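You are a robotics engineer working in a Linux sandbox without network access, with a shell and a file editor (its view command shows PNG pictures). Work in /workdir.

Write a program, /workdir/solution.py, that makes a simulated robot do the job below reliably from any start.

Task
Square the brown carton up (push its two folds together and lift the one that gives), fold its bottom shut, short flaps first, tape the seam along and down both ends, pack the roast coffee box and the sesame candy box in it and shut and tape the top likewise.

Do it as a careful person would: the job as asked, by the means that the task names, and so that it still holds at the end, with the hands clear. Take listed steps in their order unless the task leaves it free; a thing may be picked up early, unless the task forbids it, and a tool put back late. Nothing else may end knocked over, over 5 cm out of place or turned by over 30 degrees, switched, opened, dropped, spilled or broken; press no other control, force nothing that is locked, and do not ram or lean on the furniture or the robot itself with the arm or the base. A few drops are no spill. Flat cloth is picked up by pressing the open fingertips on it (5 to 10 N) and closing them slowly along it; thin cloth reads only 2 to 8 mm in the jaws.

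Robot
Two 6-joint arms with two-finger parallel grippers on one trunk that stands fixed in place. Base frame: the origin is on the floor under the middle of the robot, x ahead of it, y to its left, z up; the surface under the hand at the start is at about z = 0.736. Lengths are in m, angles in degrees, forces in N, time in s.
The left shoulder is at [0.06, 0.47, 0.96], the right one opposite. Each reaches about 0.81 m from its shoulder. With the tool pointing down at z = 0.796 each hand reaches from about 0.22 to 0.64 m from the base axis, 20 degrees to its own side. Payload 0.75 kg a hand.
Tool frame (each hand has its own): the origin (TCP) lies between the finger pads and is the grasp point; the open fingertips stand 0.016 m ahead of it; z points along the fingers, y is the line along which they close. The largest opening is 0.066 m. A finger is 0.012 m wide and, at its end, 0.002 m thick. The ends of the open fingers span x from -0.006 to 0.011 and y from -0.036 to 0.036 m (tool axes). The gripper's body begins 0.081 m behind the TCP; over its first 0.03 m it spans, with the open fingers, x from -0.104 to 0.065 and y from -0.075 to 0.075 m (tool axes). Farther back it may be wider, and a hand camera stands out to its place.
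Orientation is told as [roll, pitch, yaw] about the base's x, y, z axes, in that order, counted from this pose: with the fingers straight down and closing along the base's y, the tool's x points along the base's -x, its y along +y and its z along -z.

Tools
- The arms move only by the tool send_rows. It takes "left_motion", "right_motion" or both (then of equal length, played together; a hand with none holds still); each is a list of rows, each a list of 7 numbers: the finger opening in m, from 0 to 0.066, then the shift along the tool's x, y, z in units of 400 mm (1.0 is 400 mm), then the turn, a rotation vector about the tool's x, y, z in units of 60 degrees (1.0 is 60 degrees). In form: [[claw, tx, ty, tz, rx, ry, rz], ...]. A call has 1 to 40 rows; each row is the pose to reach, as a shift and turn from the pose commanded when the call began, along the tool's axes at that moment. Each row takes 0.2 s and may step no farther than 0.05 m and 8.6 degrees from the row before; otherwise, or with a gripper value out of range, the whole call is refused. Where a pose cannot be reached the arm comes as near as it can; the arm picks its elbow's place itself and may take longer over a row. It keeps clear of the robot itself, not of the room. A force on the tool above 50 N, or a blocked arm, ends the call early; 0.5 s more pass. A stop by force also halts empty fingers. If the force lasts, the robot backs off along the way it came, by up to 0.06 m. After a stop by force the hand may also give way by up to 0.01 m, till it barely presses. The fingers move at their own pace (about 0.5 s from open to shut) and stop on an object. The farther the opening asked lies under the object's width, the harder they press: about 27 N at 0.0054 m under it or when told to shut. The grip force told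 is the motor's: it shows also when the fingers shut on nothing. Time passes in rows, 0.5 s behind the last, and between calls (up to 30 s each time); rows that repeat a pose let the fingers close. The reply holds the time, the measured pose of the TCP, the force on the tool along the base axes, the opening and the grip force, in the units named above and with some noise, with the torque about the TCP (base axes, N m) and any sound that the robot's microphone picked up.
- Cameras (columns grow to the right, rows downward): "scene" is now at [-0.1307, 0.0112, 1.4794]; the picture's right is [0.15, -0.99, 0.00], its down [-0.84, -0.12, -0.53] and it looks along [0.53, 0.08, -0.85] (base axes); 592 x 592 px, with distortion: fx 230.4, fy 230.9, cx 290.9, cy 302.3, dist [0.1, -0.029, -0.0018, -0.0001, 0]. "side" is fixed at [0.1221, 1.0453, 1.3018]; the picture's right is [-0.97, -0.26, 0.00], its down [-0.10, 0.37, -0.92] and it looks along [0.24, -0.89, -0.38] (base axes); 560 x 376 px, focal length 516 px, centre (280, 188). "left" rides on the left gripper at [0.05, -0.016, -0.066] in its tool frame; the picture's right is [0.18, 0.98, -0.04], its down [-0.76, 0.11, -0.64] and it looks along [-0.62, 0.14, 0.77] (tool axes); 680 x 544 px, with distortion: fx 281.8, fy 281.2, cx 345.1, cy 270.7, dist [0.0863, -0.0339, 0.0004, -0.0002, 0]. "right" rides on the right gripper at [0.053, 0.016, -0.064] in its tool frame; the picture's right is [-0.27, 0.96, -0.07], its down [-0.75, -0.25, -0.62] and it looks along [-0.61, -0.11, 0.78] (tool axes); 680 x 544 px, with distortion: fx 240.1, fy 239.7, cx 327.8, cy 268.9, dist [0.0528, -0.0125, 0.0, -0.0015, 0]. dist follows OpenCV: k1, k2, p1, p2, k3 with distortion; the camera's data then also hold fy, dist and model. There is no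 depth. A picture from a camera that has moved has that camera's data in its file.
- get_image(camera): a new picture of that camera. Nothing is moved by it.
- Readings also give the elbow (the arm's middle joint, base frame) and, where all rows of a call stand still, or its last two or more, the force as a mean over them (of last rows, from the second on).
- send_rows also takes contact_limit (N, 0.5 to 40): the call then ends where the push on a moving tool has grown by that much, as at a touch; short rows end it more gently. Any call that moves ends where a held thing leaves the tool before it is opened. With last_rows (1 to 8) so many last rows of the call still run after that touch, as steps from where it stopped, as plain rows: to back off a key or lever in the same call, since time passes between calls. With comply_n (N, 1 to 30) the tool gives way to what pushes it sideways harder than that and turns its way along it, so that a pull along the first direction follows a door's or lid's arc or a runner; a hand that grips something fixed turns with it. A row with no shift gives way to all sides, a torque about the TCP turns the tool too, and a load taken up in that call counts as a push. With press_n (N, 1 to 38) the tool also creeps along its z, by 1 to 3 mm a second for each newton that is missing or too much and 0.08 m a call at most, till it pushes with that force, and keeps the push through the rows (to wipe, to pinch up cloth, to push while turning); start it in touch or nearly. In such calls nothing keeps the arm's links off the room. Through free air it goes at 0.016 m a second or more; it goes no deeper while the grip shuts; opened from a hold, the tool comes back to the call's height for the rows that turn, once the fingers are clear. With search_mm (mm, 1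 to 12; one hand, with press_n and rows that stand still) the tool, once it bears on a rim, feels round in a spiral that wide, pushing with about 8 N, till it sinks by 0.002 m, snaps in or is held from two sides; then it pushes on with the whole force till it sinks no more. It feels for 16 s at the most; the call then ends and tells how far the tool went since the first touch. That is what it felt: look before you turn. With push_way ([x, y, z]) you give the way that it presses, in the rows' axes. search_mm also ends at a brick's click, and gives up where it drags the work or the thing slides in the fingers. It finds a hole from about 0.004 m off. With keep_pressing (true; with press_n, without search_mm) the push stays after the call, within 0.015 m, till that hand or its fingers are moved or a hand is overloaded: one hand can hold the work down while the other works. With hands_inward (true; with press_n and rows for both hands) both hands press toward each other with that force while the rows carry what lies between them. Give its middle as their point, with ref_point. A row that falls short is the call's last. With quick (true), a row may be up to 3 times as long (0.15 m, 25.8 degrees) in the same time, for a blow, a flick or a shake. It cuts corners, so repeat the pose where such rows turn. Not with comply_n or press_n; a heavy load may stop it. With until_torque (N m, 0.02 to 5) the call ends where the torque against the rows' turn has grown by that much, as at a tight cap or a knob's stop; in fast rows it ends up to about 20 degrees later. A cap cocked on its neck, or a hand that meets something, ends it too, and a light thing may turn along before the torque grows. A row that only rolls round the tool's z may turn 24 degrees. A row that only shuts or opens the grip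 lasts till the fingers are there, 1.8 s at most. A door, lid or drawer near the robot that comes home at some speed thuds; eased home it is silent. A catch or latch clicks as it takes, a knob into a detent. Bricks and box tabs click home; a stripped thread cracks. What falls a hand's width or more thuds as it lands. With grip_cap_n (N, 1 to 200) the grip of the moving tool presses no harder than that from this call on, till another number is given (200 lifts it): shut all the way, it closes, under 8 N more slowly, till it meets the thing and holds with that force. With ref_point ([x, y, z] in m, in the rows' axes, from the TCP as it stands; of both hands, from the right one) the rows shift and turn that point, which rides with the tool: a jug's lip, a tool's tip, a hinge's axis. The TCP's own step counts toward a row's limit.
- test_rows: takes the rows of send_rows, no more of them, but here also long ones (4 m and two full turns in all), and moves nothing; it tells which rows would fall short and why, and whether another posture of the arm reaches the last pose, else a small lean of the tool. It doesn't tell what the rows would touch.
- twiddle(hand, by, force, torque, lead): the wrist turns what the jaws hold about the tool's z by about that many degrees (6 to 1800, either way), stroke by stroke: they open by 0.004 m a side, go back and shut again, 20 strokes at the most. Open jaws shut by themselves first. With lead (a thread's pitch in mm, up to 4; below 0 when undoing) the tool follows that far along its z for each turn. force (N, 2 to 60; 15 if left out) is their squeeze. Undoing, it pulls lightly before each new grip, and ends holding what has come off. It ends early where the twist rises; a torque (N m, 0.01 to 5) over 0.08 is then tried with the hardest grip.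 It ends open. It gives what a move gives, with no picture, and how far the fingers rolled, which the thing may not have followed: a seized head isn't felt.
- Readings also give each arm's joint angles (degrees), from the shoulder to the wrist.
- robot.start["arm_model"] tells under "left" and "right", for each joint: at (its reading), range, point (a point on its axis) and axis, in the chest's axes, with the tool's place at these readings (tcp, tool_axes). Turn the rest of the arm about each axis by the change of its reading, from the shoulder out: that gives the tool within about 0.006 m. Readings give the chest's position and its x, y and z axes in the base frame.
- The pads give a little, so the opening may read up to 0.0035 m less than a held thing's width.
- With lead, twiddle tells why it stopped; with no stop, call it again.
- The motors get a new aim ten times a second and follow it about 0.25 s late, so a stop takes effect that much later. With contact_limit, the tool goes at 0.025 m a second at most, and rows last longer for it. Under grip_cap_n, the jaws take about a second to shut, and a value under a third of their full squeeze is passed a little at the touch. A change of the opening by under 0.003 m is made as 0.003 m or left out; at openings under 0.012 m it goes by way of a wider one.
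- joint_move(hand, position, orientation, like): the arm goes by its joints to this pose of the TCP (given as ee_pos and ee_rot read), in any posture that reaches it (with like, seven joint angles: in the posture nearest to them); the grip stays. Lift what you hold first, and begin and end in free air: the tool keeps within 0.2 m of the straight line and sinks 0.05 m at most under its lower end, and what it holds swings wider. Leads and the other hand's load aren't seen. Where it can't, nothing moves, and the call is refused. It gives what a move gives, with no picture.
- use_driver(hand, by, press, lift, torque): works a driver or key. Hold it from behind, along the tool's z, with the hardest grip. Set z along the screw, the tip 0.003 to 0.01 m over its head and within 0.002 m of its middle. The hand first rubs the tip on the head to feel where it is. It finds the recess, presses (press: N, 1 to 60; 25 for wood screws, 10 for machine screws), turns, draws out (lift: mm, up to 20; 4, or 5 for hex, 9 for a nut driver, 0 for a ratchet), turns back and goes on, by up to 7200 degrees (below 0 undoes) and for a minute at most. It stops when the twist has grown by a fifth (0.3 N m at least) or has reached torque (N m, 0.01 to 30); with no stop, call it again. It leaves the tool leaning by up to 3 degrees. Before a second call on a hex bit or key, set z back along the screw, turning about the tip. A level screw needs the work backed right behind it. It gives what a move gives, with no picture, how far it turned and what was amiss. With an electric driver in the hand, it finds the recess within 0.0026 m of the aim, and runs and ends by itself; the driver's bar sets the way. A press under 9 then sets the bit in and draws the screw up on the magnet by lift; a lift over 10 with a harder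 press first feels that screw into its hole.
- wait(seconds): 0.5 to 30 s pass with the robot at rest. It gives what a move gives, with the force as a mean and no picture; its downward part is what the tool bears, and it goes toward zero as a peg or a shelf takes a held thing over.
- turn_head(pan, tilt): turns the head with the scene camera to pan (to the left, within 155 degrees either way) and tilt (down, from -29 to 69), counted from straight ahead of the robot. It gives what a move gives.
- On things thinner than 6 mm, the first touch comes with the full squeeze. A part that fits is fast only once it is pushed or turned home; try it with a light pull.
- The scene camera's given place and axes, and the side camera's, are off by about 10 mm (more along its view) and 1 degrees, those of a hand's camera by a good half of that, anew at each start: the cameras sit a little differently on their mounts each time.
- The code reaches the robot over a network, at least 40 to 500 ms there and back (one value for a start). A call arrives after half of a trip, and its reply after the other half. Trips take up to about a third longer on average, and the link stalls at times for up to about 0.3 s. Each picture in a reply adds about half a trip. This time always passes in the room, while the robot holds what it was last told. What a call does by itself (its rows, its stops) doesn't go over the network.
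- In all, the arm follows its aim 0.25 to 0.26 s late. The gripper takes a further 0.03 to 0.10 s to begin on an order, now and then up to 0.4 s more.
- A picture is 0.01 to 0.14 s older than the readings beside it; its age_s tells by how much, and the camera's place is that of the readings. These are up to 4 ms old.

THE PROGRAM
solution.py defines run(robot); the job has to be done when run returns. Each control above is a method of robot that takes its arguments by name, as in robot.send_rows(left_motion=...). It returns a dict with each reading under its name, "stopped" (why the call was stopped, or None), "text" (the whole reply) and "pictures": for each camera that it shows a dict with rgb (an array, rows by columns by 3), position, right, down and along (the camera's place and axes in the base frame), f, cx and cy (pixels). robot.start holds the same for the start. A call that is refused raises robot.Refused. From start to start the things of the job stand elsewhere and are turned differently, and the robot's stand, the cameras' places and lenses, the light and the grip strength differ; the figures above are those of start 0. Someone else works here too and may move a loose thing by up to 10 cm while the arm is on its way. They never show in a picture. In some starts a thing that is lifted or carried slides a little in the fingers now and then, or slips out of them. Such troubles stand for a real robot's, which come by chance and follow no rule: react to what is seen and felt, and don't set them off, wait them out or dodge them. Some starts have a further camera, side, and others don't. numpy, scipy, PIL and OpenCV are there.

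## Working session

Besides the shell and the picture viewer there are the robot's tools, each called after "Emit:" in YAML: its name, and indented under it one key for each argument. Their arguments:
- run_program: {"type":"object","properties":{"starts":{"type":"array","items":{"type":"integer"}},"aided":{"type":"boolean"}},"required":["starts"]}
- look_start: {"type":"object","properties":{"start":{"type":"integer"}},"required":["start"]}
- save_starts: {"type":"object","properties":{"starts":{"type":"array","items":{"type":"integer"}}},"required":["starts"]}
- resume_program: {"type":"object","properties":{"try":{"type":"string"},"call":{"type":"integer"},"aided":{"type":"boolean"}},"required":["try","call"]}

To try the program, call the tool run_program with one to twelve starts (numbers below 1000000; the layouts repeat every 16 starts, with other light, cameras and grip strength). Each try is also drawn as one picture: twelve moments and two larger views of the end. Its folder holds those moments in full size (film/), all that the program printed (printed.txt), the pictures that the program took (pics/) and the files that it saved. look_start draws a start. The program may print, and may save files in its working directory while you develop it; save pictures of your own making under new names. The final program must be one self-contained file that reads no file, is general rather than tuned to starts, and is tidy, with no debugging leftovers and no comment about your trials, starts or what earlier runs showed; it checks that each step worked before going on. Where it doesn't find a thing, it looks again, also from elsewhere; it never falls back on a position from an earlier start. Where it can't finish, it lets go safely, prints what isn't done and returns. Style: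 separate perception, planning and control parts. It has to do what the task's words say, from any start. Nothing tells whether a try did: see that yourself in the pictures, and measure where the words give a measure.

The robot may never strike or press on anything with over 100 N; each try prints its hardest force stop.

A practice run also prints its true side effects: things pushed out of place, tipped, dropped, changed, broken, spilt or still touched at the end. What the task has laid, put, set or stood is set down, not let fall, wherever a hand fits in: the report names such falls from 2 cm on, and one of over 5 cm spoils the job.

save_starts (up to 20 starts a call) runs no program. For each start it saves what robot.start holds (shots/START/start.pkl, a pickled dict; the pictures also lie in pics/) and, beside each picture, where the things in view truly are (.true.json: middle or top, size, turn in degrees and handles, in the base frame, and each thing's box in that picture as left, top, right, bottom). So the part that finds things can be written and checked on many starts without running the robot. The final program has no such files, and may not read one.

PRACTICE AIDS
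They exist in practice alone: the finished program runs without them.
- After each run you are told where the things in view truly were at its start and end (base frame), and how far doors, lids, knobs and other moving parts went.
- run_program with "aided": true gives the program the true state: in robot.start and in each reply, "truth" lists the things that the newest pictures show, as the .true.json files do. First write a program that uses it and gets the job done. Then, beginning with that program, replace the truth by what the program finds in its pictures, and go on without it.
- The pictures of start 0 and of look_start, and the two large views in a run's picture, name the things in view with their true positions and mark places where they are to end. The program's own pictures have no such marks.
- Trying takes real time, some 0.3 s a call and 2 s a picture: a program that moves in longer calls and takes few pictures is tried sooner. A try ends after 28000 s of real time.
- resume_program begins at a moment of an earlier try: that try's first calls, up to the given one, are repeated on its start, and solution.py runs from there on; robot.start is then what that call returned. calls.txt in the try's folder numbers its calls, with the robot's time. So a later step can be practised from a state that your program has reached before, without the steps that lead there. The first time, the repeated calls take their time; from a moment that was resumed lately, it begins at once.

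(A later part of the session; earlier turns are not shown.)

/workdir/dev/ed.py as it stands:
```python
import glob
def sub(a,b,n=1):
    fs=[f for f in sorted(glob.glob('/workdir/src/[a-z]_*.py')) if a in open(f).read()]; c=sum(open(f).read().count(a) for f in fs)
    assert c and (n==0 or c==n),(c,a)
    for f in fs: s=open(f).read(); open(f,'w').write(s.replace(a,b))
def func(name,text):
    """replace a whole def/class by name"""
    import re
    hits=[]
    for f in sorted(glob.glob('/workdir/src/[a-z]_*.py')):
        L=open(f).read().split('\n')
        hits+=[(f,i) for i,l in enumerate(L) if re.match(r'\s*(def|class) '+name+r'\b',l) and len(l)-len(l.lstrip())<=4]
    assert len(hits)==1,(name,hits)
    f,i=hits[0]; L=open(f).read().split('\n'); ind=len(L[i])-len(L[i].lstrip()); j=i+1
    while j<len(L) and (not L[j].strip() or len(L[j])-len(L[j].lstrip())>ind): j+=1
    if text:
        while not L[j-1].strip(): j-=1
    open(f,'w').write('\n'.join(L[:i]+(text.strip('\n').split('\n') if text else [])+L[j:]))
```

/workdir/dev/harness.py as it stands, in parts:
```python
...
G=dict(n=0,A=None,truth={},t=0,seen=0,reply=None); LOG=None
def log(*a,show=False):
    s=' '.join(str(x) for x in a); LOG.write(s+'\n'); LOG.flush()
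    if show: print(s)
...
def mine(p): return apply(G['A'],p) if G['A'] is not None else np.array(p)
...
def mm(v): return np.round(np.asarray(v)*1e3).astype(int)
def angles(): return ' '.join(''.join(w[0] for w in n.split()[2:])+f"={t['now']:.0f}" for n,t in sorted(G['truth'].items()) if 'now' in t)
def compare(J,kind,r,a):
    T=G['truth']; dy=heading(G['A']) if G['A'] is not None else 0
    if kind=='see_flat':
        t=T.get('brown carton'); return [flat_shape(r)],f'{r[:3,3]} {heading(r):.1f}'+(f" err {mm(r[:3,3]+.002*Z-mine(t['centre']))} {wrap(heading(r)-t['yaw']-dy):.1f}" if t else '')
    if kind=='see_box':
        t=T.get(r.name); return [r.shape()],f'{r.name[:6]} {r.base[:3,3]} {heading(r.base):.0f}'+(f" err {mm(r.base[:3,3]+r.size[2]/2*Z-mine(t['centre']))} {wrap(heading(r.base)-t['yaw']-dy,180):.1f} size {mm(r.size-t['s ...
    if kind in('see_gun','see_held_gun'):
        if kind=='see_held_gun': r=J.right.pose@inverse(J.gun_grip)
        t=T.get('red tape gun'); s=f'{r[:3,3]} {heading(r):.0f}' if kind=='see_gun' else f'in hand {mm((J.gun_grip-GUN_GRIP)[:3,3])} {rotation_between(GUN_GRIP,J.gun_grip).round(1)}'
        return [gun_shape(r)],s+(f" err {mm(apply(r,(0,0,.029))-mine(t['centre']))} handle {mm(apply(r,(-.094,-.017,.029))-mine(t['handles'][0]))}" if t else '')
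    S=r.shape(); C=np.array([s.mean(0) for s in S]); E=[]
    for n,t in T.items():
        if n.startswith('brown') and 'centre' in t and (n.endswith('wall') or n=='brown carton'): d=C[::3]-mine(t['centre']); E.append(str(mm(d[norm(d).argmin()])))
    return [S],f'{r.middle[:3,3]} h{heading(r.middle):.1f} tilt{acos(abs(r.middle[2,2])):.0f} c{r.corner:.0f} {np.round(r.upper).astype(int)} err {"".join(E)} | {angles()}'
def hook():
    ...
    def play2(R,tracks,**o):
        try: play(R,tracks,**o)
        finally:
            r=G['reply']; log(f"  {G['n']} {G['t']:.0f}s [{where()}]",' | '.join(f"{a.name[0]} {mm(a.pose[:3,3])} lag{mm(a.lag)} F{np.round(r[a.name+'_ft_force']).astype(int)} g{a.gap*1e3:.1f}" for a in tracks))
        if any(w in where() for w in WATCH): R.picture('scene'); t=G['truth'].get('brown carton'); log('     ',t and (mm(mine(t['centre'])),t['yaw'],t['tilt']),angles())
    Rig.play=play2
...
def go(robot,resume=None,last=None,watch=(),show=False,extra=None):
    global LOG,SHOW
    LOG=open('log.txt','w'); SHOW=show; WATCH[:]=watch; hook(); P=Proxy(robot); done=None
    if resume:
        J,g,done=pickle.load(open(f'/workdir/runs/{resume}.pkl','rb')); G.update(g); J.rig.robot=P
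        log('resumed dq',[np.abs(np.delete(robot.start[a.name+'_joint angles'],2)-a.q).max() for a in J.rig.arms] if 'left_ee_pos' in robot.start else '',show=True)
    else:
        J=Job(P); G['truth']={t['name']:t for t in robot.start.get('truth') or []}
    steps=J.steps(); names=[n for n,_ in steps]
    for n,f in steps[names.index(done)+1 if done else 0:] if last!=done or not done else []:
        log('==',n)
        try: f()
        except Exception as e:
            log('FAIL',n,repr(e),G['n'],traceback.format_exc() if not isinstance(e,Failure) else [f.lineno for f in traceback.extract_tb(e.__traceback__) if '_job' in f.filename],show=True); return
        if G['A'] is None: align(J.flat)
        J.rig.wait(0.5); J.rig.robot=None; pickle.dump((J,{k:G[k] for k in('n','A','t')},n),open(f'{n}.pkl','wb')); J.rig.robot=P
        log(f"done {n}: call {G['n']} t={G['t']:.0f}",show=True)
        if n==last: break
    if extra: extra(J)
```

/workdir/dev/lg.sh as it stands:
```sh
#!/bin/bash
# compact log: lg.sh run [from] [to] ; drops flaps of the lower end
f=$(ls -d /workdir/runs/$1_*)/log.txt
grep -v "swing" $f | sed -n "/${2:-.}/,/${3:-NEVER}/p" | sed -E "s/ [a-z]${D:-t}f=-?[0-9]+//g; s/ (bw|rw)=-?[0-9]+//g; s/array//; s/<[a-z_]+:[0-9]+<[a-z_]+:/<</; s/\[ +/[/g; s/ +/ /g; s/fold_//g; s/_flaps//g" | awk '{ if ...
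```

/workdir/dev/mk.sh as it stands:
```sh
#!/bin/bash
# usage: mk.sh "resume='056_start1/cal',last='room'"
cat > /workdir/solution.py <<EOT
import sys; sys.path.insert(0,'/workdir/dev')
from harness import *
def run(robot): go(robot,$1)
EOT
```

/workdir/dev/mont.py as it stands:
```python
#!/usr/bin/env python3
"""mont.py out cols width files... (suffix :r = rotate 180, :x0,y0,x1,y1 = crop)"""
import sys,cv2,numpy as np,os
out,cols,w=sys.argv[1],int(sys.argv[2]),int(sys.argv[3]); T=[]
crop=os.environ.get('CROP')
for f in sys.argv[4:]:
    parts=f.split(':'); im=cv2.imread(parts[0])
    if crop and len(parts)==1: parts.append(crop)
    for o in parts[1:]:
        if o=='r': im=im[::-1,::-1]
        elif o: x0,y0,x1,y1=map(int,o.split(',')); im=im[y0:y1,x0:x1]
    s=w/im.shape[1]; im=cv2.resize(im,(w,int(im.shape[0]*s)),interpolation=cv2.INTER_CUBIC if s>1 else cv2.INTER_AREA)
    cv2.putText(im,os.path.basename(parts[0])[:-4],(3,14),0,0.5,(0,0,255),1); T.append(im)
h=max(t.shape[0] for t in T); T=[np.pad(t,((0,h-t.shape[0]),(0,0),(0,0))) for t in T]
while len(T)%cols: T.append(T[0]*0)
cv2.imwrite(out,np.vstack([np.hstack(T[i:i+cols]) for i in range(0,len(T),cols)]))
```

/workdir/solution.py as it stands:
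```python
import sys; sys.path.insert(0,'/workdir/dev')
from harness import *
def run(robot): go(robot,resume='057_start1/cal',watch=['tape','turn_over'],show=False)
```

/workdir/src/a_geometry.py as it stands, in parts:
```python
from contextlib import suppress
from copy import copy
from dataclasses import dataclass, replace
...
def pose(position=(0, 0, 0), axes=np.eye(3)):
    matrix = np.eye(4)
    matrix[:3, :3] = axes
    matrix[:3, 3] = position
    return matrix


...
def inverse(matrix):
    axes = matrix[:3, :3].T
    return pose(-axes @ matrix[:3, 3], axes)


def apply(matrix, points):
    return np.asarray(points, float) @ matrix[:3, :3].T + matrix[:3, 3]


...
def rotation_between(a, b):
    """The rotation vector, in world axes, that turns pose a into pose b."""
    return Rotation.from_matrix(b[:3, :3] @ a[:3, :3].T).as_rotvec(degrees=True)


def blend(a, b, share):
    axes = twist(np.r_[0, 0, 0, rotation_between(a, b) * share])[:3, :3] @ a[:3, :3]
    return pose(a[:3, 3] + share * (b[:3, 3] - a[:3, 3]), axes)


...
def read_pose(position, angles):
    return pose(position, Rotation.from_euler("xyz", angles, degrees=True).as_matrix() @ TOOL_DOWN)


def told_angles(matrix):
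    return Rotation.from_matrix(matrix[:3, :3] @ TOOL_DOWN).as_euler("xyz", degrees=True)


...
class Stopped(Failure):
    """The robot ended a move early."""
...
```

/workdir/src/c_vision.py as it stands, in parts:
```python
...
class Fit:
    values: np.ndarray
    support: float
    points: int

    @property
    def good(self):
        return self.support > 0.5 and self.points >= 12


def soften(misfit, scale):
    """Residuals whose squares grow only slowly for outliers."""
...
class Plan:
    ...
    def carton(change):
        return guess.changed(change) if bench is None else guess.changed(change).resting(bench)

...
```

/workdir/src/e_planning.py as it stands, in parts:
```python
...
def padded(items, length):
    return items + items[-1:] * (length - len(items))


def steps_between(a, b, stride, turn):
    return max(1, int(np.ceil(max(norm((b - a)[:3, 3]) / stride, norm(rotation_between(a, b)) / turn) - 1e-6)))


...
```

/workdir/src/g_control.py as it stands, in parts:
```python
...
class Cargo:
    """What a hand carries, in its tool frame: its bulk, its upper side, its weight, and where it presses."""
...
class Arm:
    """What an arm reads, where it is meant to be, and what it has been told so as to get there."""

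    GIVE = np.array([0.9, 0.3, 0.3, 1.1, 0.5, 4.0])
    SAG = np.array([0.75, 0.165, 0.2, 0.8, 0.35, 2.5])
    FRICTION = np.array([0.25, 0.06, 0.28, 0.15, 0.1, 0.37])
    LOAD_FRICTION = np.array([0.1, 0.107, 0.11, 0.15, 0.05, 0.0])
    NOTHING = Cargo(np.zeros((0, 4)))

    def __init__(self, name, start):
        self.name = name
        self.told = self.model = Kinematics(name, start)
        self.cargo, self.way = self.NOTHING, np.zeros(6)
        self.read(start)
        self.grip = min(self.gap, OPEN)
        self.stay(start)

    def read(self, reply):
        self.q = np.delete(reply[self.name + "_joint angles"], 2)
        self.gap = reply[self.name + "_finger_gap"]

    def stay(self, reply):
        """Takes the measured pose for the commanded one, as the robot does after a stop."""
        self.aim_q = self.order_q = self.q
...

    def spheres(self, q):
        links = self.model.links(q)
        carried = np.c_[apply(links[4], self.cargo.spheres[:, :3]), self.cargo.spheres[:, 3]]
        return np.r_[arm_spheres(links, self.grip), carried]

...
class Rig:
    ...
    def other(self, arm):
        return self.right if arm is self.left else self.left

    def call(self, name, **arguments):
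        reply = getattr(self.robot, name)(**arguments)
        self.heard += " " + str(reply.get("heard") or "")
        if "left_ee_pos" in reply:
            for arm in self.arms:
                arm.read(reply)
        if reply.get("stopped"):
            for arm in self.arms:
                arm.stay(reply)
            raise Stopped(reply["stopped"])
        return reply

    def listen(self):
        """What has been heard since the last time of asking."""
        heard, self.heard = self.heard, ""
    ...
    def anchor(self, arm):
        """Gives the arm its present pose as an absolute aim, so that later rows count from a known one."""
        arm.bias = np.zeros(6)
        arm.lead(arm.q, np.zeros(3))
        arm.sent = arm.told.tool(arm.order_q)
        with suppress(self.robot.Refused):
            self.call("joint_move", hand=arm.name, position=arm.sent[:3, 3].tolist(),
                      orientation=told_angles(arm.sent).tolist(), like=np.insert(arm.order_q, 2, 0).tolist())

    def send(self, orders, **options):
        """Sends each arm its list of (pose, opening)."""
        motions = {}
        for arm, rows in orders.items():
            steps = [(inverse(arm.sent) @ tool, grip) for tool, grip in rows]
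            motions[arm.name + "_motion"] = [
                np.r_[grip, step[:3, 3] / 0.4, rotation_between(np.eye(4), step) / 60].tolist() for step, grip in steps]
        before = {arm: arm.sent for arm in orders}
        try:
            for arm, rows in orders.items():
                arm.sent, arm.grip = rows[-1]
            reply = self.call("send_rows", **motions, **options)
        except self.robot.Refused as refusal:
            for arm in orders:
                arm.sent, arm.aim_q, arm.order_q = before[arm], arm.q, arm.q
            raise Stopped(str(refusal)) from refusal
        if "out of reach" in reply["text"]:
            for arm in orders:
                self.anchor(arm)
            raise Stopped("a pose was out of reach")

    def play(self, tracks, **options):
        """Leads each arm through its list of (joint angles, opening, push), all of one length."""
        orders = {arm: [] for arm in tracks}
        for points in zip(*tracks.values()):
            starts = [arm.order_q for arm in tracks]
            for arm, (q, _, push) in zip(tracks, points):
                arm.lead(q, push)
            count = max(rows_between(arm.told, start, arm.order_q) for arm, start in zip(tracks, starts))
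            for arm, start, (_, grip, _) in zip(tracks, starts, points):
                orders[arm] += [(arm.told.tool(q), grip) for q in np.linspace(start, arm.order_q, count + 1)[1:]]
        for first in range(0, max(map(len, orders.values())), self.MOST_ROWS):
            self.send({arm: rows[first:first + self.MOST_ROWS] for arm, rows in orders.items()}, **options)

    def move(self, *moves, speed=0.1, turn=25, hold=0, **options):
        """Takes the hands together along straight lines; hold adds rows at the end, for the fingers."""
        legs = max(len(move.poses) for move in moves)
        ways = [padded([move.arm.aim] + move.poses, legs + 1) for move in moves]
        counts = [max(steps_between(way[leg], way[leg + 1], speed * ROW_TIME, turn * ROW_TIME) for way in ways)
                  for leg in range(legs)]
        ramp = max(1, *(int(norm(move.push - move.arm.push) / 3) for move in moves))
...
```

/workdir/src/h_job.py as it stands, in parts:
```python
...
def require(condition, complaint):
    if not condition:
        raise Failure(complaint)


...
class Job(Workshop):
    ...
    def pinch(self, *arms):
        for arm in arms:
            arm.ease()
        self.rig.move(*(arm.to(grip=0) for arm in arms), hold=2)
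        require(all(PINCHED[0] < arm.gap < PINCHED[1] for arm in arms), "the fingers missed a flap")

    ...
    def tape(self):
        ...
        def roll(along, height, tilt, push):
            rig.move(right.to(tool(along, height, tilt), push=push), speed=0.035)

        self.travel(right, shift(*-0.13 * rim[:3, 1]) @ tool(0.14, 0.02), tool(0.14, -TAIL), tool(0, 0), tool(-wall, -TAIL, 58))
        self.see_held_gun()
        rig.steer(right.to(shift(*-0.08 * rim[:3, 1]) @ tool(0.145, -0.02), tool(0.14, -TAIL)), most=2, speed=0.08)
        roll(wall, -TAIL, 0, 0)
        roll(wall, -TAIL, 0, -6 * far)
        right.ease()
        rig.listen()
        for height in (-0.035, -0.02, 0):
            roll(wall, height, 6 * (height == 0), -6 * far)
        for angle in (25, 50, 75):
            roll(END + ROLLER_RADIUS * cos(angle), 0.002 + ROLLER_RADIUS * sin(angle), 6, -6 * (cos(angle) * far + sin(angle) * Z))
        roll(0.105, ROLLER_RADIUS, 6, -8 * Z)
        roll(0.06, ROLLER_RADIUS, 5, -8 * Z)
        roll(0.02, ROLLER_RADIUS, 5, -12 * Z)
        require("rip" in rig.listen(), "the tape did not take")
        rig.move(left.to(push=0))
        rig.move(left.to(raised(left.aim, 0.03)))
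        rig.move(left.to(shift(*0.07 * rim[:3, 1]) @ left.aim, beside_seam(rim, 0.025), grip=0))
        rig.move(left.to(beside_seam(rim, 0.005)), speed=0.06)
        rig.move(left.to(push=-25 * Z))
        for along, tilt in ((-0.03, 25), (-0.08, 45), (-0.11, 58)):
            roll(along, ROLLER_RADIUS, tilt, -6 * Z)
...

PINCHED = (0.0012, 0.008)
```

```bash
cd /workdir/dev && python3 - <<'EOF'
from ed import *
sub("from contextlib import suppress\n","import re\nfrom contextlib import suppress\n")
sub('''        self.grip = min(self.gap, OPEN)
        self.stay(start)
''','''        self.grip = min(self.gap, OPEN)
        self.stay()
''')
func('read','''
    def read(self, reply):
        self.q = np.delete(reply[self.name + "_joint angles"], 2)
        self.gap = reply[self.name + "_finger_gap"]
        self.reading = read_pose(reply[self.name + "_ee_pos"], reply[self.name + "_ee_rot"])
''')
func('stay','''
    def stay(self):
        """Takes the measured pose for the commanded one, as the robot does after a stop."""
        self.aim_q, self.order_q, self.sent = self.q, self.q, self.reading
        self.push, self.bias = np.zeros(3), np.zeros(6)
''')
sub('''    def spheres(self, q):
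        links = self.model.links(q)''','''    @property
    def holds(self):
        return self.grip == 0 and self.gap > self.EMPTY_GAP

    def spheres(self, q):
        links = self.model.links(q)''')
sub("    NOTHING = Cargo(np.zeros((0, 4)))\n","    NOTHING = Cargo(np.zeros((0, 4)))\n    EMPTY_GAP = 0.0012\n")
sub("\n\nPINCHED = (0.0012, 0.008)\n","")
sub("all(PINCHED[0] < arm.gap < PINCHED[1] for arm in arms)","all(arm.holds and arm.gap < 2 * CARD for arm in arms)")
func('call','''
    def call(self, name, **arguments):
        reply = getattr(self.robot, name)(**arguments)
        self.heard += " " + str(reply.get("heard") or "")
        if "left_ee_pos" in reply:
            for arm in self.arms:
                arm.read(reply)
        return reply

    def halt(self, reason):
        for arm in self.arms:
            arm.stay()
        raise Stopped(reason)
''')
sub('''            self.call("joint_move", hand=arm.name, position=arm.sent[:3, 3].tolist(),
                      orientation=told_angles(arm.sent).tolist(), like=np.insert(arm.order_q, 2, 0).tolist())
''','''            reply = self.call("joint_move", hand=arm.name, position=arm.sent[:3, 3].tolist(),
                              orientation=told_angles(arm.sent).tolist(), like=np.insert(arm.order_q, 2, 0).tolist())
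            if reply["stopped"]:
                self.halt(reply["stopped"])
''')
func('send','''
    def send(self, orders, **options):
        """Sends each arm its list of (pose, opening), and tells why the robot stopped, if it did."""
        motions = {}
        for arm, rows in orders.items():
            steps = [(inverse(arm.sent) @ tool, grip) for tool, grip in rows]
            motions[arm.name + "_motion"] = [
                np.r_[grip, step[:3, 3] / 0.4, rotation_between(np.eye(4), step) / 60].tolist() for step, grip in steps]
        try:
            reply = self.call("send_rows", **motions, **options)
        except self.robot.Refused as refusal:
            for arm in orders:
                arm.aim_q = arm.order_q = arm.q
            raise Stopped(str(refusal)) from refusal
        for arm, rows in orders.items():
            arm.sent, arm.grip = rows[-1]
        if "out of reach" in reply["text"] and not reply["stopped"]:
            for arm in orders:
                self.anchor(arm)
            raise Stopped("a pose was out of reach")
        return reply["stopped"]

    def perform(self, orders, **options):
        """Sends lists of any length. A stop because open or empty fingers came off something is passed over."""
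        while any(orders.values()):
            holding = [arm for arm, rows in orders.items() if arm.holds and rows[-1][1] == 0]
            stop = self.send({arm: rows[:self.MOST_ROWS] for arm, rows in orders.items()}, **options)
            parted = re.search(r"row (\\d+).*held thing left", stop or "")
            if not stop:
                orders = {arm: rows[self.MOST_ROWS:] for arm, rows in orders.items()}
            elif parted and all(self.other(arm).name + " hand" in stop for arm in holding):
                orders, options = self.resumed({arm: rows[int(parted[1]) - 1:] for arm, rows in orders.items()}), {}
            else:
                self.halt(stop)

    def resumed(self, orders):
        """What is left of stopped orders, with a lead-in from where both hands have come to rest."""
        orders = {arm: orders.get(arm) or [(arm.sent, arm.grip)] for arm in self.arms}
        count = max(steps_between(arm.reading, rows[0][0], 0.03, 6) for arm, rows in orders.items())
        for arm in self.arms:
            arm.sent = arm.reading
        return {arm: [(blend(arm.sent, rows[0][0], step / count), rows[0][1]) for step in range(1, count)]
                + padded(rows, max(map(len, orders.values()))) for arm, rows in orders.items()}
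''')
sub('''        for first in range(0, max(map(len, orders.values())), self.MOST_ROWS):
            self.send({arm: rows[first:first + self.MOST_ROWS] for arm, rows in orders.items()}, **options)
''','''        self.perform(orders, **options)
''')
EOF
cd /workdir && grep -h -o "stopped in row[^;]*;" -r runs/*/printed.txt runs/*/log.txt 2>/dev/null | sed -E 's/[0-9]+/N/g' | sort | uniq -c; dev/mk.sh "resume='065_start1/splay0',watch=['tape','turn_over'],show=False"
```

```text
      3 stopped in row N (left hand): the arm was blocked (hand on something outside);
      2 stopped in row N (left hand): the arm was blocked;
      2 stopped in row N (left hand): the force on the tool passed its limit at N N (the readings are from after the stop);
      3 stopped in row N (left hand): the held thing left the tool;
      1 stopped in row N (right hand)': 'the arm was blocked (hand on something outside);
      2 stopped in row N (right hand): the arm was blocked (hand on something outside);
      1 stopped in row N (right hand): the force on the tool passed its limit at N N (the readings are from after the stop);
```

Emit:
resume_program:
  try: "065_start1"
  call: 196
  aided: true

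```text
start 1: the program ran to its end; ended at 502 s after 147 calls; force stops 0; side effects: parcel gun is still touched; gift carton back bottom is still touched; gift carton front bottom is still touched; picture: runs/066_start1/film.png
truly, at the start (base frame, m): brown carton middle [0.355, -0.009, 0.745], turned -109.0 degrees; roast coffee box middle [0.574, 0.076, 0.774], turned 138.0 degrees; brown carton inside top [0.313, 0.005, 0.821], turned -109.0 degrees; sesame candy box middle [0.395, 0.201, 0.764], turned 95.0 degrees; brown carton back wall middle [0.307, -0.152, 0.754], turned to 178.0 degrees (shut 90.0, open 0.0); brown carton back top flap middle [0.392, -0.18, 0.754], turned to 0.0 degrees (shut 90.0, open 0.0); brown carton back bottom flap middle [0.223, -0.123, 0.754], turned to 0.0 degrees (shut 90.0, open 0.0); brown carton front top flap middle [0.439, -0.038, 0.745], turned to 0.0 degrees (shut 90.0, open 0.0); brown carton left wall middle [0.366, 0.024, 0.751], turned to 2.0 degrees (shut 90.0, open 0.0); brown carton front bottom flap middle [0.271, 0.019, 0.745], turned to 0.0 degrees (shut 90.0, open 0.0); brown carton left top flap middle [0.447, -0.003, 0.751], turned to 0.0 degrees (shut 90.0, open 0.0); brown carton left bottom flap middle [0.286, 0.051, 0.751], turned to 0.0 degrees (shut 90.0, open 0.0); red tape gun middle [0.488, -0.407, 0.772], turned 14.0 degrees
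truly, at the end (base frame, m): brown carton middle [0.326, 0.016, 0.869], turned -46.0 degrees; roast coffee box middle [0.35, 0.375, 0.774], turned 162.0 degrees; brown carton inside top [0.381, 0.069, 0.914], turned -46.0 degrees; sesame candy box middle [0.53, 0.465, 0.764], turned 180.0 degrees; brown carton right bottom flap middle [0.435, 0.014, 0.917], turned to 89.2 degrees (shut 90.0, open 0.0); brown carton front bottom flap middle [0.344, 0.033, 0.949], turned to 40.3 degrees (shut 90.0, open 0.0); brown carton back bottom flap middle [0.414, 0.093, 0.932], turned to 71.8 degrees (shut 90.0, open 0.0); red tape gun middle [0.284, 0.0, 1.018], turned -44.0 degrees; brown carton right wall middle [0.46, -0.014, 0.869], turned to 87.8 degrees (shut 90.0, open 0.0); brown carton back wall middle [0.441, 0.118, 0.869], turned to 92.1 degrees (shut 90.0, open 0.0); brown carton left bottom flap middle [0.331, 0.119, 0.917], turned to 88.3 degrees (shut 90.0, open 0.0); brown carton left wall middle [0.306, 0.148, 0.869], turned to 87.8 degrees (shut 90.0, open 0.0); brown carton front top flap middle [0.326, 0.016, 0.781], turned to 0.6 degrees (shut 90.0, open 0.0); brown carton back top flap middle [0.44, 0.117, 0.781], turned to 0.9 degrees (shut 90.0, open 0.0); brown carton left top flap middle [0.306, 0.148, 0.784], turned to -0.0 degrees (shut 90.0, open 0.0); carton leaflet middle [0.757, -0.111, 0.876], turned -88.0 degrees
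truly, parts that move: brown carton back wall turns from 90 (shut) to 0 (open) degrees: 178 at the start, 45 to 178 on the way, 92.1 at the end; brown carton back top flap turns from 90 (shut) to 0 (open) degrees: 0 at the start, -0.9 to 2.2 on the way, 0.9 at the end; brown carton back bottom flap turns from 90 (shut) to 0 (open) degrees: 0 at the start, -24.2 to 90.6 on the way, 71.8 at the end; brown carton front top flap turns from 90 (shut) to 0 (open) degrees: 0 at the start, -0.2 to 2.2 on the way, 0.6 at the end; brown carton left wall turns from 90 (shut) to 0 (open) degrees: 2 at the start, 2 to 135 on the way, 87.8 at the end; brown carton front bottom flap turns from 90 (shut) to 0 (open) degrees: 0 at the start, -83 to 90.3 on the way, 40.3 at the end; brown carton left top flap turns from 90 (shut) to 0 (open) degrees: 0 at the start, 0 to 0 on the way, -0 at the end; brown carton left bottom flap turns from 90 (shut) to 0 (open) degrees: 0 at the start, -5 to 104.1 on the way, 88.3 at the end
resumed dq [np.float64(0.0), np.float64(0.0)]
done short: call 230 t=367
done long: call 268 t=424
done gun: call 278 t=441
FAIL tape Failure('the tape was not cut') 343 [510]
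```

```bash
cd /workdir && dev/lg.sh 066 "== gun" | sed -E 's/ (lbf|rbf|lw)=-?[0-9]+//g' | cut -c1-200
```

```text
== gun
272 see_gun [take_gun:433] [0.489 -0.403 0.742] 14 err [-2 1 0] handle [-2 1 0] sup [0.93] 0.5s
 273 434s [take_gun:438] r [412 -440 809] lag[-1 -1 0] F[-3 0 3] g49.8
 274 435s [take_gun:438] r [442 -433 774] lag[1 0 -1] F[-3 0 3] g49.8
 275 436s [take_gun:438] r [450 -431 763] lag[1 0 1] F[-3 -1 4] g49.8
 276 437s [take_gun:439] r [451 -430 763] lag[0 0 1] F[-2 0 2] g21.9
 277 440s [take_gun:443] r [448 -431 820] lag[3 0 4] F[1 -1 -9] g21.9
done gun: call 278 t=441
== tape ; (([358, -117, 868]), -28.0, 90) bbf=90 fbf=90
283 see_held_gun [tape:479] in hand [1 0 0] [0.6 -9. 0.6] err [-2 2 2] handle [-2 0 3] sup [0.65] 0.3s
 284 452s [tape:480] r [527 -195 1081] lag[-2 -1 2] F[-8 -4 -7] g21.9 ; (([358, -117, 868]), -28.0, 90) bbf=90 fbf=90
 286 454s [tape:480] r [557 -122 1055] lag[1 -1 2] F[-9 -6 -8] g21.9 ; (([358, -117, 868]), -28.0, 90) bbf=90 fbf=90
 288 455s [roll:476<tape:481] r [544 -116 1056] lag[1 0 1] F[11 6 -1] g21.9 ; (([358, -117, 868]), -28.0, 90) bbf=90 fbf=90
 heard 290 rip
 290 456s [roll:476<tape:482] r [537 -109 1056] lag[8 -7 1] F[13 3 -2] g22.2 ; (([358, -117, 868]), -28.0, 90) bbf=90 fbf=90
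 292 458s [roll:476<tape:486] r [536 -106 1071] lag[9 -10 -3] F[-5 -7 -8] g22.2 ; (([358, -117, 868]), -28.0, 90) bbf=90 fbf=90
 294 459s [roll:476<tape:486] r [538 -105 1079] lag[7 -11 4] F[-7 -8 -9] g22.2 ; (([358, -117, 868]), -28.0, 90) bbf=90 fbf=90
 296 460s [roll:476<tape:486] r [519 -98 1101] lag[9 -10 4] F[13 5 0] g22.2 ; (([358, -117, 868]), -28.0, 90) bbf=90 fbf=90
 298 462s [roll:476<tape:488] r [520 -98 1104] lag[7 -9 9] F[-6 -7 -10] g22.2 ; (([358, -117, 868]), -28.0, 90) bbf=90 fbf=90
 300 462s [roll:476<tape:488] r [520 -99 1108] lag[5 -6 9] F[-7 -6 -8] g22.2 ; (([358, -117, 868]), -28.0, 90) bbf=90 fbf=90
 302 464s [roll:476<tape:488] r [520 -102 1106] lag[0 -1 13] F[11 6 -1] g21.9 ; (([358, -117, 868]), -28.0, 90) bbf=90 fbf=90
 304 465s [roll:476<tape:489] r [517 -105 1100] lag[-8 7 18] F[13 6 -1] g21.9 ; (([358, -117, 868]), -28.0, 90) bbf=90 fbf=90
 heard 306 rip
 306 466s [roll:476<tape:490] r [496 -99 1102] lag[-24 21 16] F[15 4 -1] g23.1 ; (([357, -117, 868]), -28.0, 90) bbf=90 fbf=90
 308 468s [roll:476<tape:491] r [475 -90 1096] lag[-38 30 22] F[17 2 -1] g25.5 ; (([353, -119, 868]), -29.0, 90) bbf=90 fbf=90
 310 471s [tape:493] l [328 -30 952] lag[7 8 -12] F[-2 2 2] g66.0 ; (([310, -96, 868]), -27.0, 90) bbf=79 fbf=71
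 312 472s [tape:494] l [328 -27 970] lag[7 5 -1] F[-1 1 -3] g66.0 ; (([270, -78, 868]), -30.0, 90) bbf=58 fbf=53
 314 475s [tape:495] l [410 20 960] lag[-1 2 -3] F[-6 5 1] g0.0 ; (([321, 7, 868]), -44.0, 90) bbf=57 fbf=49
 316 476s [tape:496] l [409 19 944] lag[-1 3 -7] F[1 0 8] g0.0 ; (([324, 16, 868]), -46.0, 90) bbf=71 fbf=40
 318 478s [tape:497] l [409 20 943] lag[0 2 -6] F[5 -6 24] g0.0 ; (([324, 16, 868]), -46.0, 90) bbf=71 fbf=40
 heard 320 snap
 320 483s [roll:476<tape:499] r [335 -7 1108] lag[0 -1 5] F[0 -2 0] g21.9 ; (([324, 17, 868]), -46.0, 90) bbf=72 fbf=40
 322 487s [roll:476<tape:499] r [235 44 1076] lag[3 -1 10] F[0 -8 -6] g21.9 ; (([324, 17, 868]), -46.0, 90) bbf=72 fbf=40
 324 490s [roll:476<tape:499] r [181 72 1048] lag[3 0 10] F[2 -9 -5] g21.9 ; (([324, 17, 868]), -46.0, 90) bbf=72 fbf=40
 326 491s [roll:476<tape:500] r [167 80 1045] lag[2 -1 5] F[2 -10 -5] g21.9 ; (([324, 17, 868]), -46.0, 90) bbf=72 fbf=40
 328 492s [roll:476<tape:501] r [191 76 1039] lag[-22 3 3] F[0 2 -2] g21.9 ; (([324, 17, 868]), -46.0, 90) bbf=72 fbf=40
 330 493s [roll:476<tape:503] r [197 73 1024] lag[-28 6 3] F[0 2 -1] g21.9 ; (([324, 17, 868]), -46.0, 90) bbf=72 fbf=40
 332 495s [roll:476<tape:503] r [197 73 1008] lag[-28 6 3] F[-1 0 -1] g21.9 ; (([324, 17, 868]), -46.0, 90) bbf=72 fbf=40
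 334 496s [roll:476<tape:503] r [197 73 998] lag[-28 6 3] F[-1 2 -2] g21.9 ; (([324, 17, 868]), -46.0, 90) bbf=72 fbf=40
 336 498s [roll:476<tape:506] r [216 59 1028] lag[-18 6 0] F[0 10 -4] g21.9 ; (([324, 17, 868]), -46.0, 90) bbf=72 fbf=40
 338 499s [roll:476<tape:506] r [228 52 1036] lag[-18 6 1] F[-2 9 -4] g21.9 ; (([324, 17, 868]), -46.0, 90) bbf=72 fbf=40
 340 501s [roll:476<tape:506] r [241 45 1043] lag[-19 6 1] F[0 10 -4] g21.9 ; (([324, 17, 868]), -46.0, 90) bbf=72 fbf=40
 342 502s [roll:476<tape:506] r [254 37 1049] lag[-18 8 1] F[0 9 -4] g21.9 ; (([324, 17, 868]), -46.0, 90) bbf=72 fbf=40
FAIL tape Failure('the tape was not cut') 343 [510]
```

```bash
cd /workdir && grep -n "def tape" -A32 dev/steps.py | cut -c1-260; python3 dev/mont.py /tmp/m.png 2 600 runs/066_start1/pics/$(ls runs/066_start1/pics | grep scene | sed -n 17p):200,150,450,400 runs/066_start1/v283_held_gun.png; ls runs/066_start1/pics | grep scene | sed -n 17p
```

```text
103:def tape(g,S,H,end=58,down=0.046):
104-    u=S[:3,0]; R=g.R; P=lambda x,z,phi:S@gun((x,0.003,z),-X,phi)@H
105-    def at(): return apply(inverse(S)@R.pose,R.point)
106-    e=0.114+RR
107-    g.go(right=[shift(-0.03,-0.1,0)@P(0.145,-0.02,0),P(0.145,-down,0)],speed=0.1); g.go(right=P(e,-down,0),speed=0.04); g.go(rf=-6*u)
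108-    for z in(-0.035,-0.02,0): g.go(right=P(e,z,0),speed=0.03)
109-    for a in(25,50,75):
110-        g.go(right=P(0.114+RR*cos(a),0.002+RR*sin(a),0),rf=-6*(cos(a)*u+sin(a)*Z),speed=0.03)
111-    g.go(right=P(0.105,RR,0),rf=-8*Z); st(g,'edge')
112-    g.go(right=P(0.06,RR,0),speed=0.03); g.go(right=P(0.02,RR,5),speed=0.03,rf=-12*Z)
113-    g.go(lf=0*Z); g.go(shift(0,0,0.03)@g.L.aim); st(g,'lifted')
114-    A=lambda z:lean(S,(-0.02,0.06,z),0,42,Y)
115-    g.go(S@shift(0,0.13,0.02)@inverse(S)@g.L.aim,lg=0); g.jump('left',A(0.05)@shift(0,0,-0.03)); g.go([A(0.02),A(0.003)],speed=0.06); g.go(lf=-25*Z)
116-    for x,phi in((-0.03,25),(-0.08,45),(-0.11,end)): g.go(right=P(x,RR,phi),speed=0.04,rf=-6*Z)
117-    g.go(right=P(-e,0.004,end),rf=-2*Z,speed=0.03); g.go(right=P(-e,-0.004,end),rf=4*u,speed=0.03)
118-    for z in(-0.02,-0.035,-down): g.go(right=P(-e,z,end),rf=6*u,speed=0.03)
119-    st(g,'down')
120-    for phi in(45,40,35,30):
121-        r=g.go(right=P(-e,-down,phi),rf=4*u,speed=0.03)
122-        if 'snap' in (r.get('heard') or ''): break
123-    g.go(right=[P(-0.15,-down+0.01,phi),P(-0.16,0.04,phi)],rf=0*u,speed=0.05); g.go(right=shift(0,-0.25,0.05)@R.aim); st(g,'away')
124-def side(S,b,s,L,u=0.06,head=12):
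125-    """right finger's lower side on the right long flap's edge, s from the tip"""
126-    E=(u,-0.077+0.0765*sin(b)-0.002*cos(b),0.0765*cos(b)+0.002*sin(b))
127-    return S@shift(*E)@turn_z(head)@frame((0,0,0),(0,sin(L),-cos(L)),y=-X)@shift(-0.008-0.3125*max(s,0),0,s-0.016)
128-def face(S,b,r,L,u=0.06,head=12):
129-    E=(u,-0.077+r*sin(b)-0.002*cos(b),r*cos(b)+0.002*sin(b))
130-    return S@shift(*E)@turn_z(head)@frame((0,0,0),(0,sin(L),-cos(L)),y=-X)@shift(-0.008 if L+b>90 else 0.003,0,-0.016)
131-def shut(g,S,splayed=False):
132-    u,v=S[:3,0],S[:3,1]
133-    def Ls(a,r,v=0.008): return lean(S,(-0.112+r*sin(a)-0.003*cos(a),v,-0.004+r*cos(a)+0.003*sin(a)),-min(26,a/2+5),10,-Y)@shift(0,-0.033)
134-    def Rs(a,r,v=-0.015): return lean(S,(0.112-r*sin(a)+0.003*cos(a),v,-0.004+r*cos(a)+0.003*sin(a)),24,-45+a/4,-Y)@shift(0,-0.026)
135-    g.go(lf=-10*Z)
327_scene.jsonTraceback (most recent call last):
  File "/workdir/dev/mont.py", line 11, in <module>
    elif o: x0,y0,x1,y1=map(int,o.split(',')); im=im[y0:y1,x0:x1]
                                                  ~~^^^^^^^^^^^^^
TypeError: 'NoneType' object is not subscriptable
```

View /tmp/m.png

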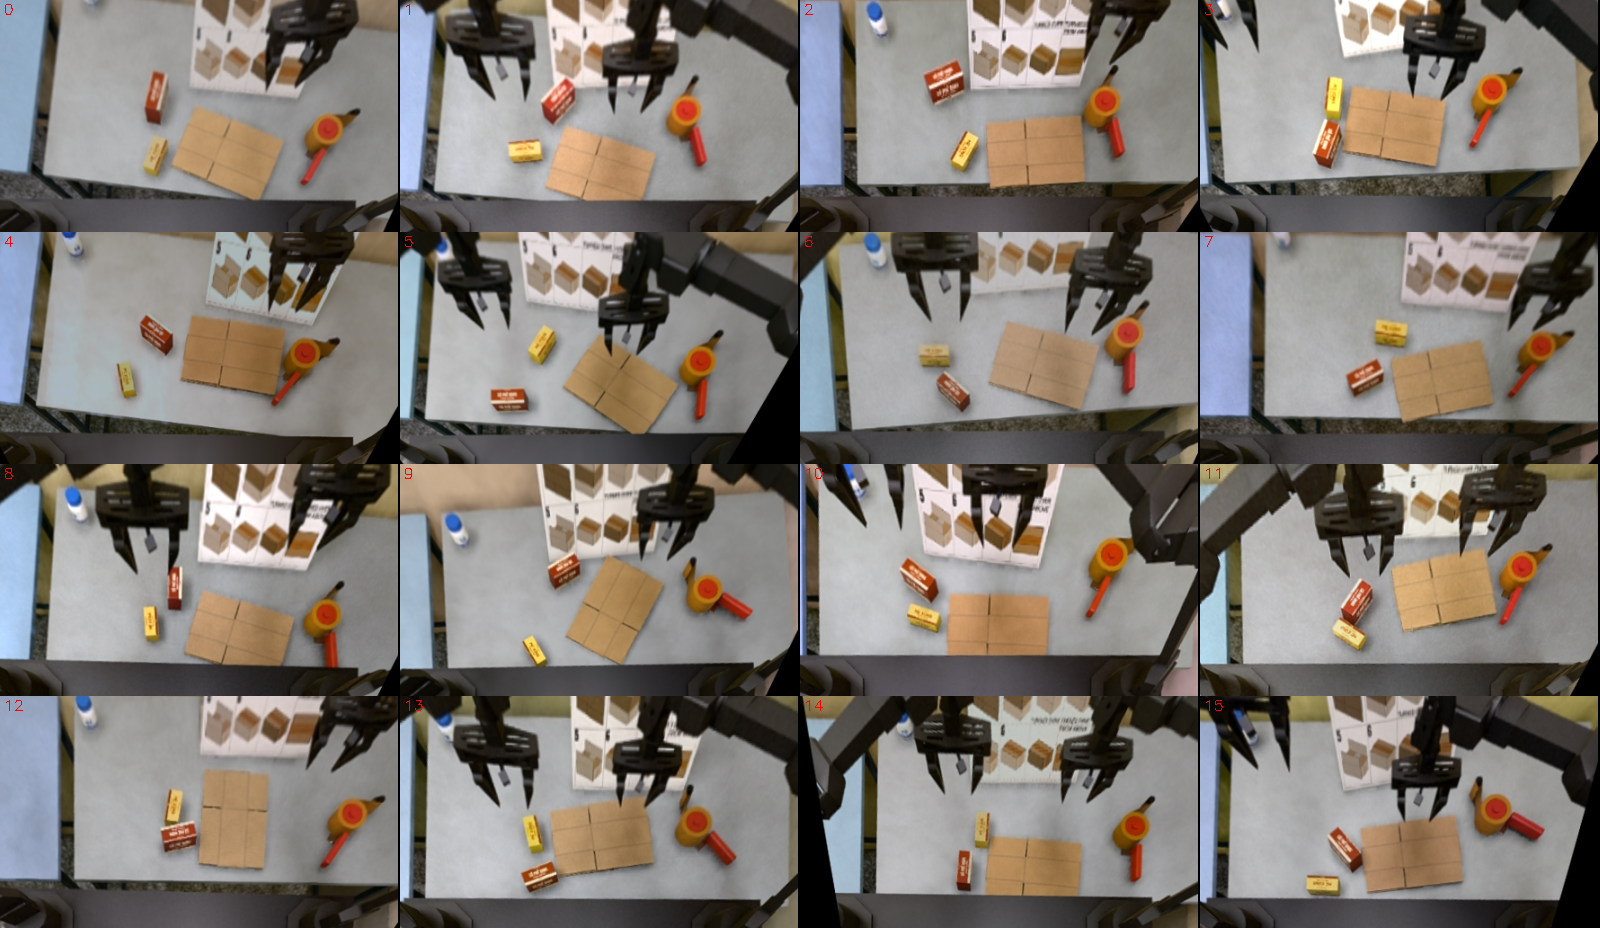

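```bash
cd /workdir/dev && python3 - <<'EOF'
from ed import *
sub('''        for height in (-0.035, -0.02, 0):
            roll(wall, height, 6 * (height == 0), -6 * far)
        for angle in (25, 50, 75):
            roll(END + ROLLER_RADIUS * cos(angle), 0.002 + ROLLER_RADIUS * sin(angle), 6, -6 * (cos(angle) * far + sin(angle) * Z))
        roll(0.105, ROLLER_RADIUS, 6, -8 * Z)
        roll(0.06, ROLLER_RADIUS, 5, -8 * Z)
''','''        for height, tilt in ((-0.03, 0), (-0.015, 3), (0, 6)):
            roll(wall, height, tilt, -6 * far)
        roll(END + 0.008, ROLLER_RADIUS, 6, -5 * far)
        roll(END, ROLLER_RADIUS + 0.008, 6, -3 * far)
        roll(0.095, ROLLER_RADIUS + 0.004, 6, -2 * far)
        roll(0.095, ROLLER_RADIUS, 6, -8 * Z)
        roll(0.06, ROLLER_RADIUS, 5, -8 * Z)
        require(right.lag @ far > -0.018, "the roller is caught at the carton's edge")
''')
s=open('harness.py').read()
s=s.replace('''g{a.gap*1e3:.1f}" for a in tracks))''','''g{a.gap*1e3:.1f}"+(f" nose{mm(apply(inverse(G['J'].carton.rim)@a.pose,a.cargo.nose))}" if a.cargo.weight>3 else '') for a in tracks))''')
s=s.replace("    steps=J.steps();","    G['J']=J; steps=J.steps();")
s=s.replace("log('     ',t and (mm(mine(t['centre'])),t['yaw'],t['tilt']),angles())","log('     ',t and (mm(mine(t['centre'])),t['yaw'],t['tilt']),angles(),true_roller())")
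s=s.replace("def compare(","""def true_roller():
    J=G['J']; t=G['truth'].get('red tape gun')
    if not t or J.gun_grip is None: return ''
    r=J.right.pose@inverse(J.gun_grip); a,b=apply(r,(0,0,.029)),apply(r,(-.094,-.017,.029)); A,B=mine(t['centre']),mine(t['handles'][0])
    R=Rotation.align_vectors([A-B],[a-b])[0].as_matrix()
    return 'true'+str(mm(apply(inverse(J.carton.rim),A+R@(apply(r,ROLLER)-a))))
def compare(""")
open('harness.py','w').write(s)
EOF
cd /workdir; dev/mk.sh "resume='066_start1/gun',watch=['tape','turn_over'],show=False"
```

```text
(no output)
```

Emit:
resume_program:
  try: "066_start1"
  call: 278
  aided: true

```text
start 1: the program ran to its end; ended at 663 s after 161 calls; force stops 0; side effects: parcel coffee is still touched; gift carton left top is still touched; picture: runs/067_start1/film.png
truly, at the start (base frame, m): brown carton middle [0.355, -0.009, 0.745], turned -109.0 degrees; roast coffee box middle [0.574, 0.076, 0.774], turned 138.0 degrees; brown carton inside top [0.313, 0.005, 0.821], turned -109.0 degrees; sesame candy box middle [0.395, 0.201, 0.764], turned 95.0 degrees; brown carton back wall middle [0.307, -0.152, 0.754], turned to 178.0 degrees (shut 90.0, open 0.0); brown carton back top flap middle [0.392, -0.18, 0.754], turned to 0.0 degrees (shut 90.0, open 0.0); brown carton back bottom flap middle [0.223, -0.123, 0.754], turned to 0.0 degrees (shut 90.0, open 0.0); brown carton front top flap middle [0.439, -0.038, 0.745], turned to 0.0 degrees (shut 90.0, open 0.0); brown carton left wall middle [0.366, 0.024, 0.751], turned to 2.0 degrees (shut 90.0, open 0.0); brown carton front bottom flap middle [0.271, 0.019, 0.745], turned to 0.0 degrees (shut 90.0, open 0.0); brown carton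 left top flap middle [0.447, -0.003, 0.751], turned to 0.0 degrees (shut 90.0, open 0.0); brown carton left bottom flap middle [0.286, 0.051, 0.751], turned to 0.0 degrees (shut 90.0, open 0.0); red tape gun middle [0.488, -0.407, 0.772], turned 14.0 degrees
truly, at the end (base frame, m): brown carton middle [0.352, -0.011, 0.795], turned 154.0 degrees; roast coffee box middle [0.438, 0.04, 0.822], turned 65.0 degrees; brown carton inside top [0.385, 0.059, 0.751], turned 154.0 degrees; sesame candy box middle [0.36, 0.076, 0.77], turned 65.0 degrees; brown carton left top flap middle [0.488, 0.01, 0.88], turned to -8.8 degrees (shut 90.0, open 0.0); brown carton left wall middle [0.483, 0.012, 0.795], turned to 87.5 degrees (shut 90.0, open 0.0); brown carton left bottom flap middle [0.448, 0.027, 0.748], turned to 89.9 degrees (shut 90.0, open 0.0); brown carton front top flap middle [0.34, -0.036, 0.872], turned to -47.2 degrees (shut 90.0, open 0.0); brown carton front bottom flap middle [0.368, 0.024, 0.745], turned to 90.2 degrees (shut 90.0, open 0.0); brown carton back wall middle [0.412, 0.131, 0.795], turned to 92.5 degrees (shut 90.0, open 0.0); brown carton back top flap middle [0.416, 0.138, 0.883], turned to -11.4 degrees (shut 90.0, open 0.0); brown carton back bottom flap middle [0.396, 0.096, 0.745], turned to 90.2 degrees (shut 90.0, open 0.0); brown carton right bottom flap middle [0.316, 0.093, 0.748], turned to 89.9 degrees (shut 90.0, open 0.0); brown carton right top flap middle [0.281, 0.108, 0.88], turned to 0.0 degrees (shut 90.0, open 0.0); brown carton right wall middle [0.281, 0.108, 0.795], turned to 87.5 degrees (shut 90.0, open 0.0); red tape gun middle [0.489, -0.403, 0.772], turned 14.0 degrees
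truly, parts that move: brown carton back wall turns from 90 (shut) to 0 (open) degrees: 178 at the start, 91.1 to 178 on the way, 92.5 at the end; brown carton back top flap turns from 90 (shut) to 0 (open) degrees: 0 at the start, -25 to 2.9 on the way, -11.4 at the end; brown carton back bottom flap turns from 90 (shut) to 0 (open) degrees: 0 at the start, -10.9 to 90.6 on the way, 90.2 at the end; brown carton front top flap turns from 90 (shut) to 0 (open) degrees: 0 at the start, -82.8 to 1 on the way, -47.2 at the end; brown carton left wall turns from 90 (shut) to 0 (open) degrees: 2 at the start, 2 to 88.9 on the way, 87.5 at the end; brown carton front bottom flap turns from 90 (shut) to 0 (open) degrees: 0 at the start, -47 to 90.3 on the way, 90.2 at the end; brown carton left top flap turns from 90 (shut) to 0 (open) degrees: 0 at the start, -8.8 to 0 on the way, -8.8 at the end; brown carton left bottom flap turns from 90 (shut) to 0 (open) degrees: 0 at the start, -0.1 to 104.1 on the way, 89.9 at the end
resumed dq [np.float64(0.0), np.float64(0.0)]
done tape: call 344 t=507
done back: call 352 t=527
done check: call 357 t=531
done turn: call 380 t=563
done splay: call 398 t=604
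done candy: call 421 t=636
FAIL coffee Failure('the roast coffee box does not go in') 439 [581, 567, 19]
```

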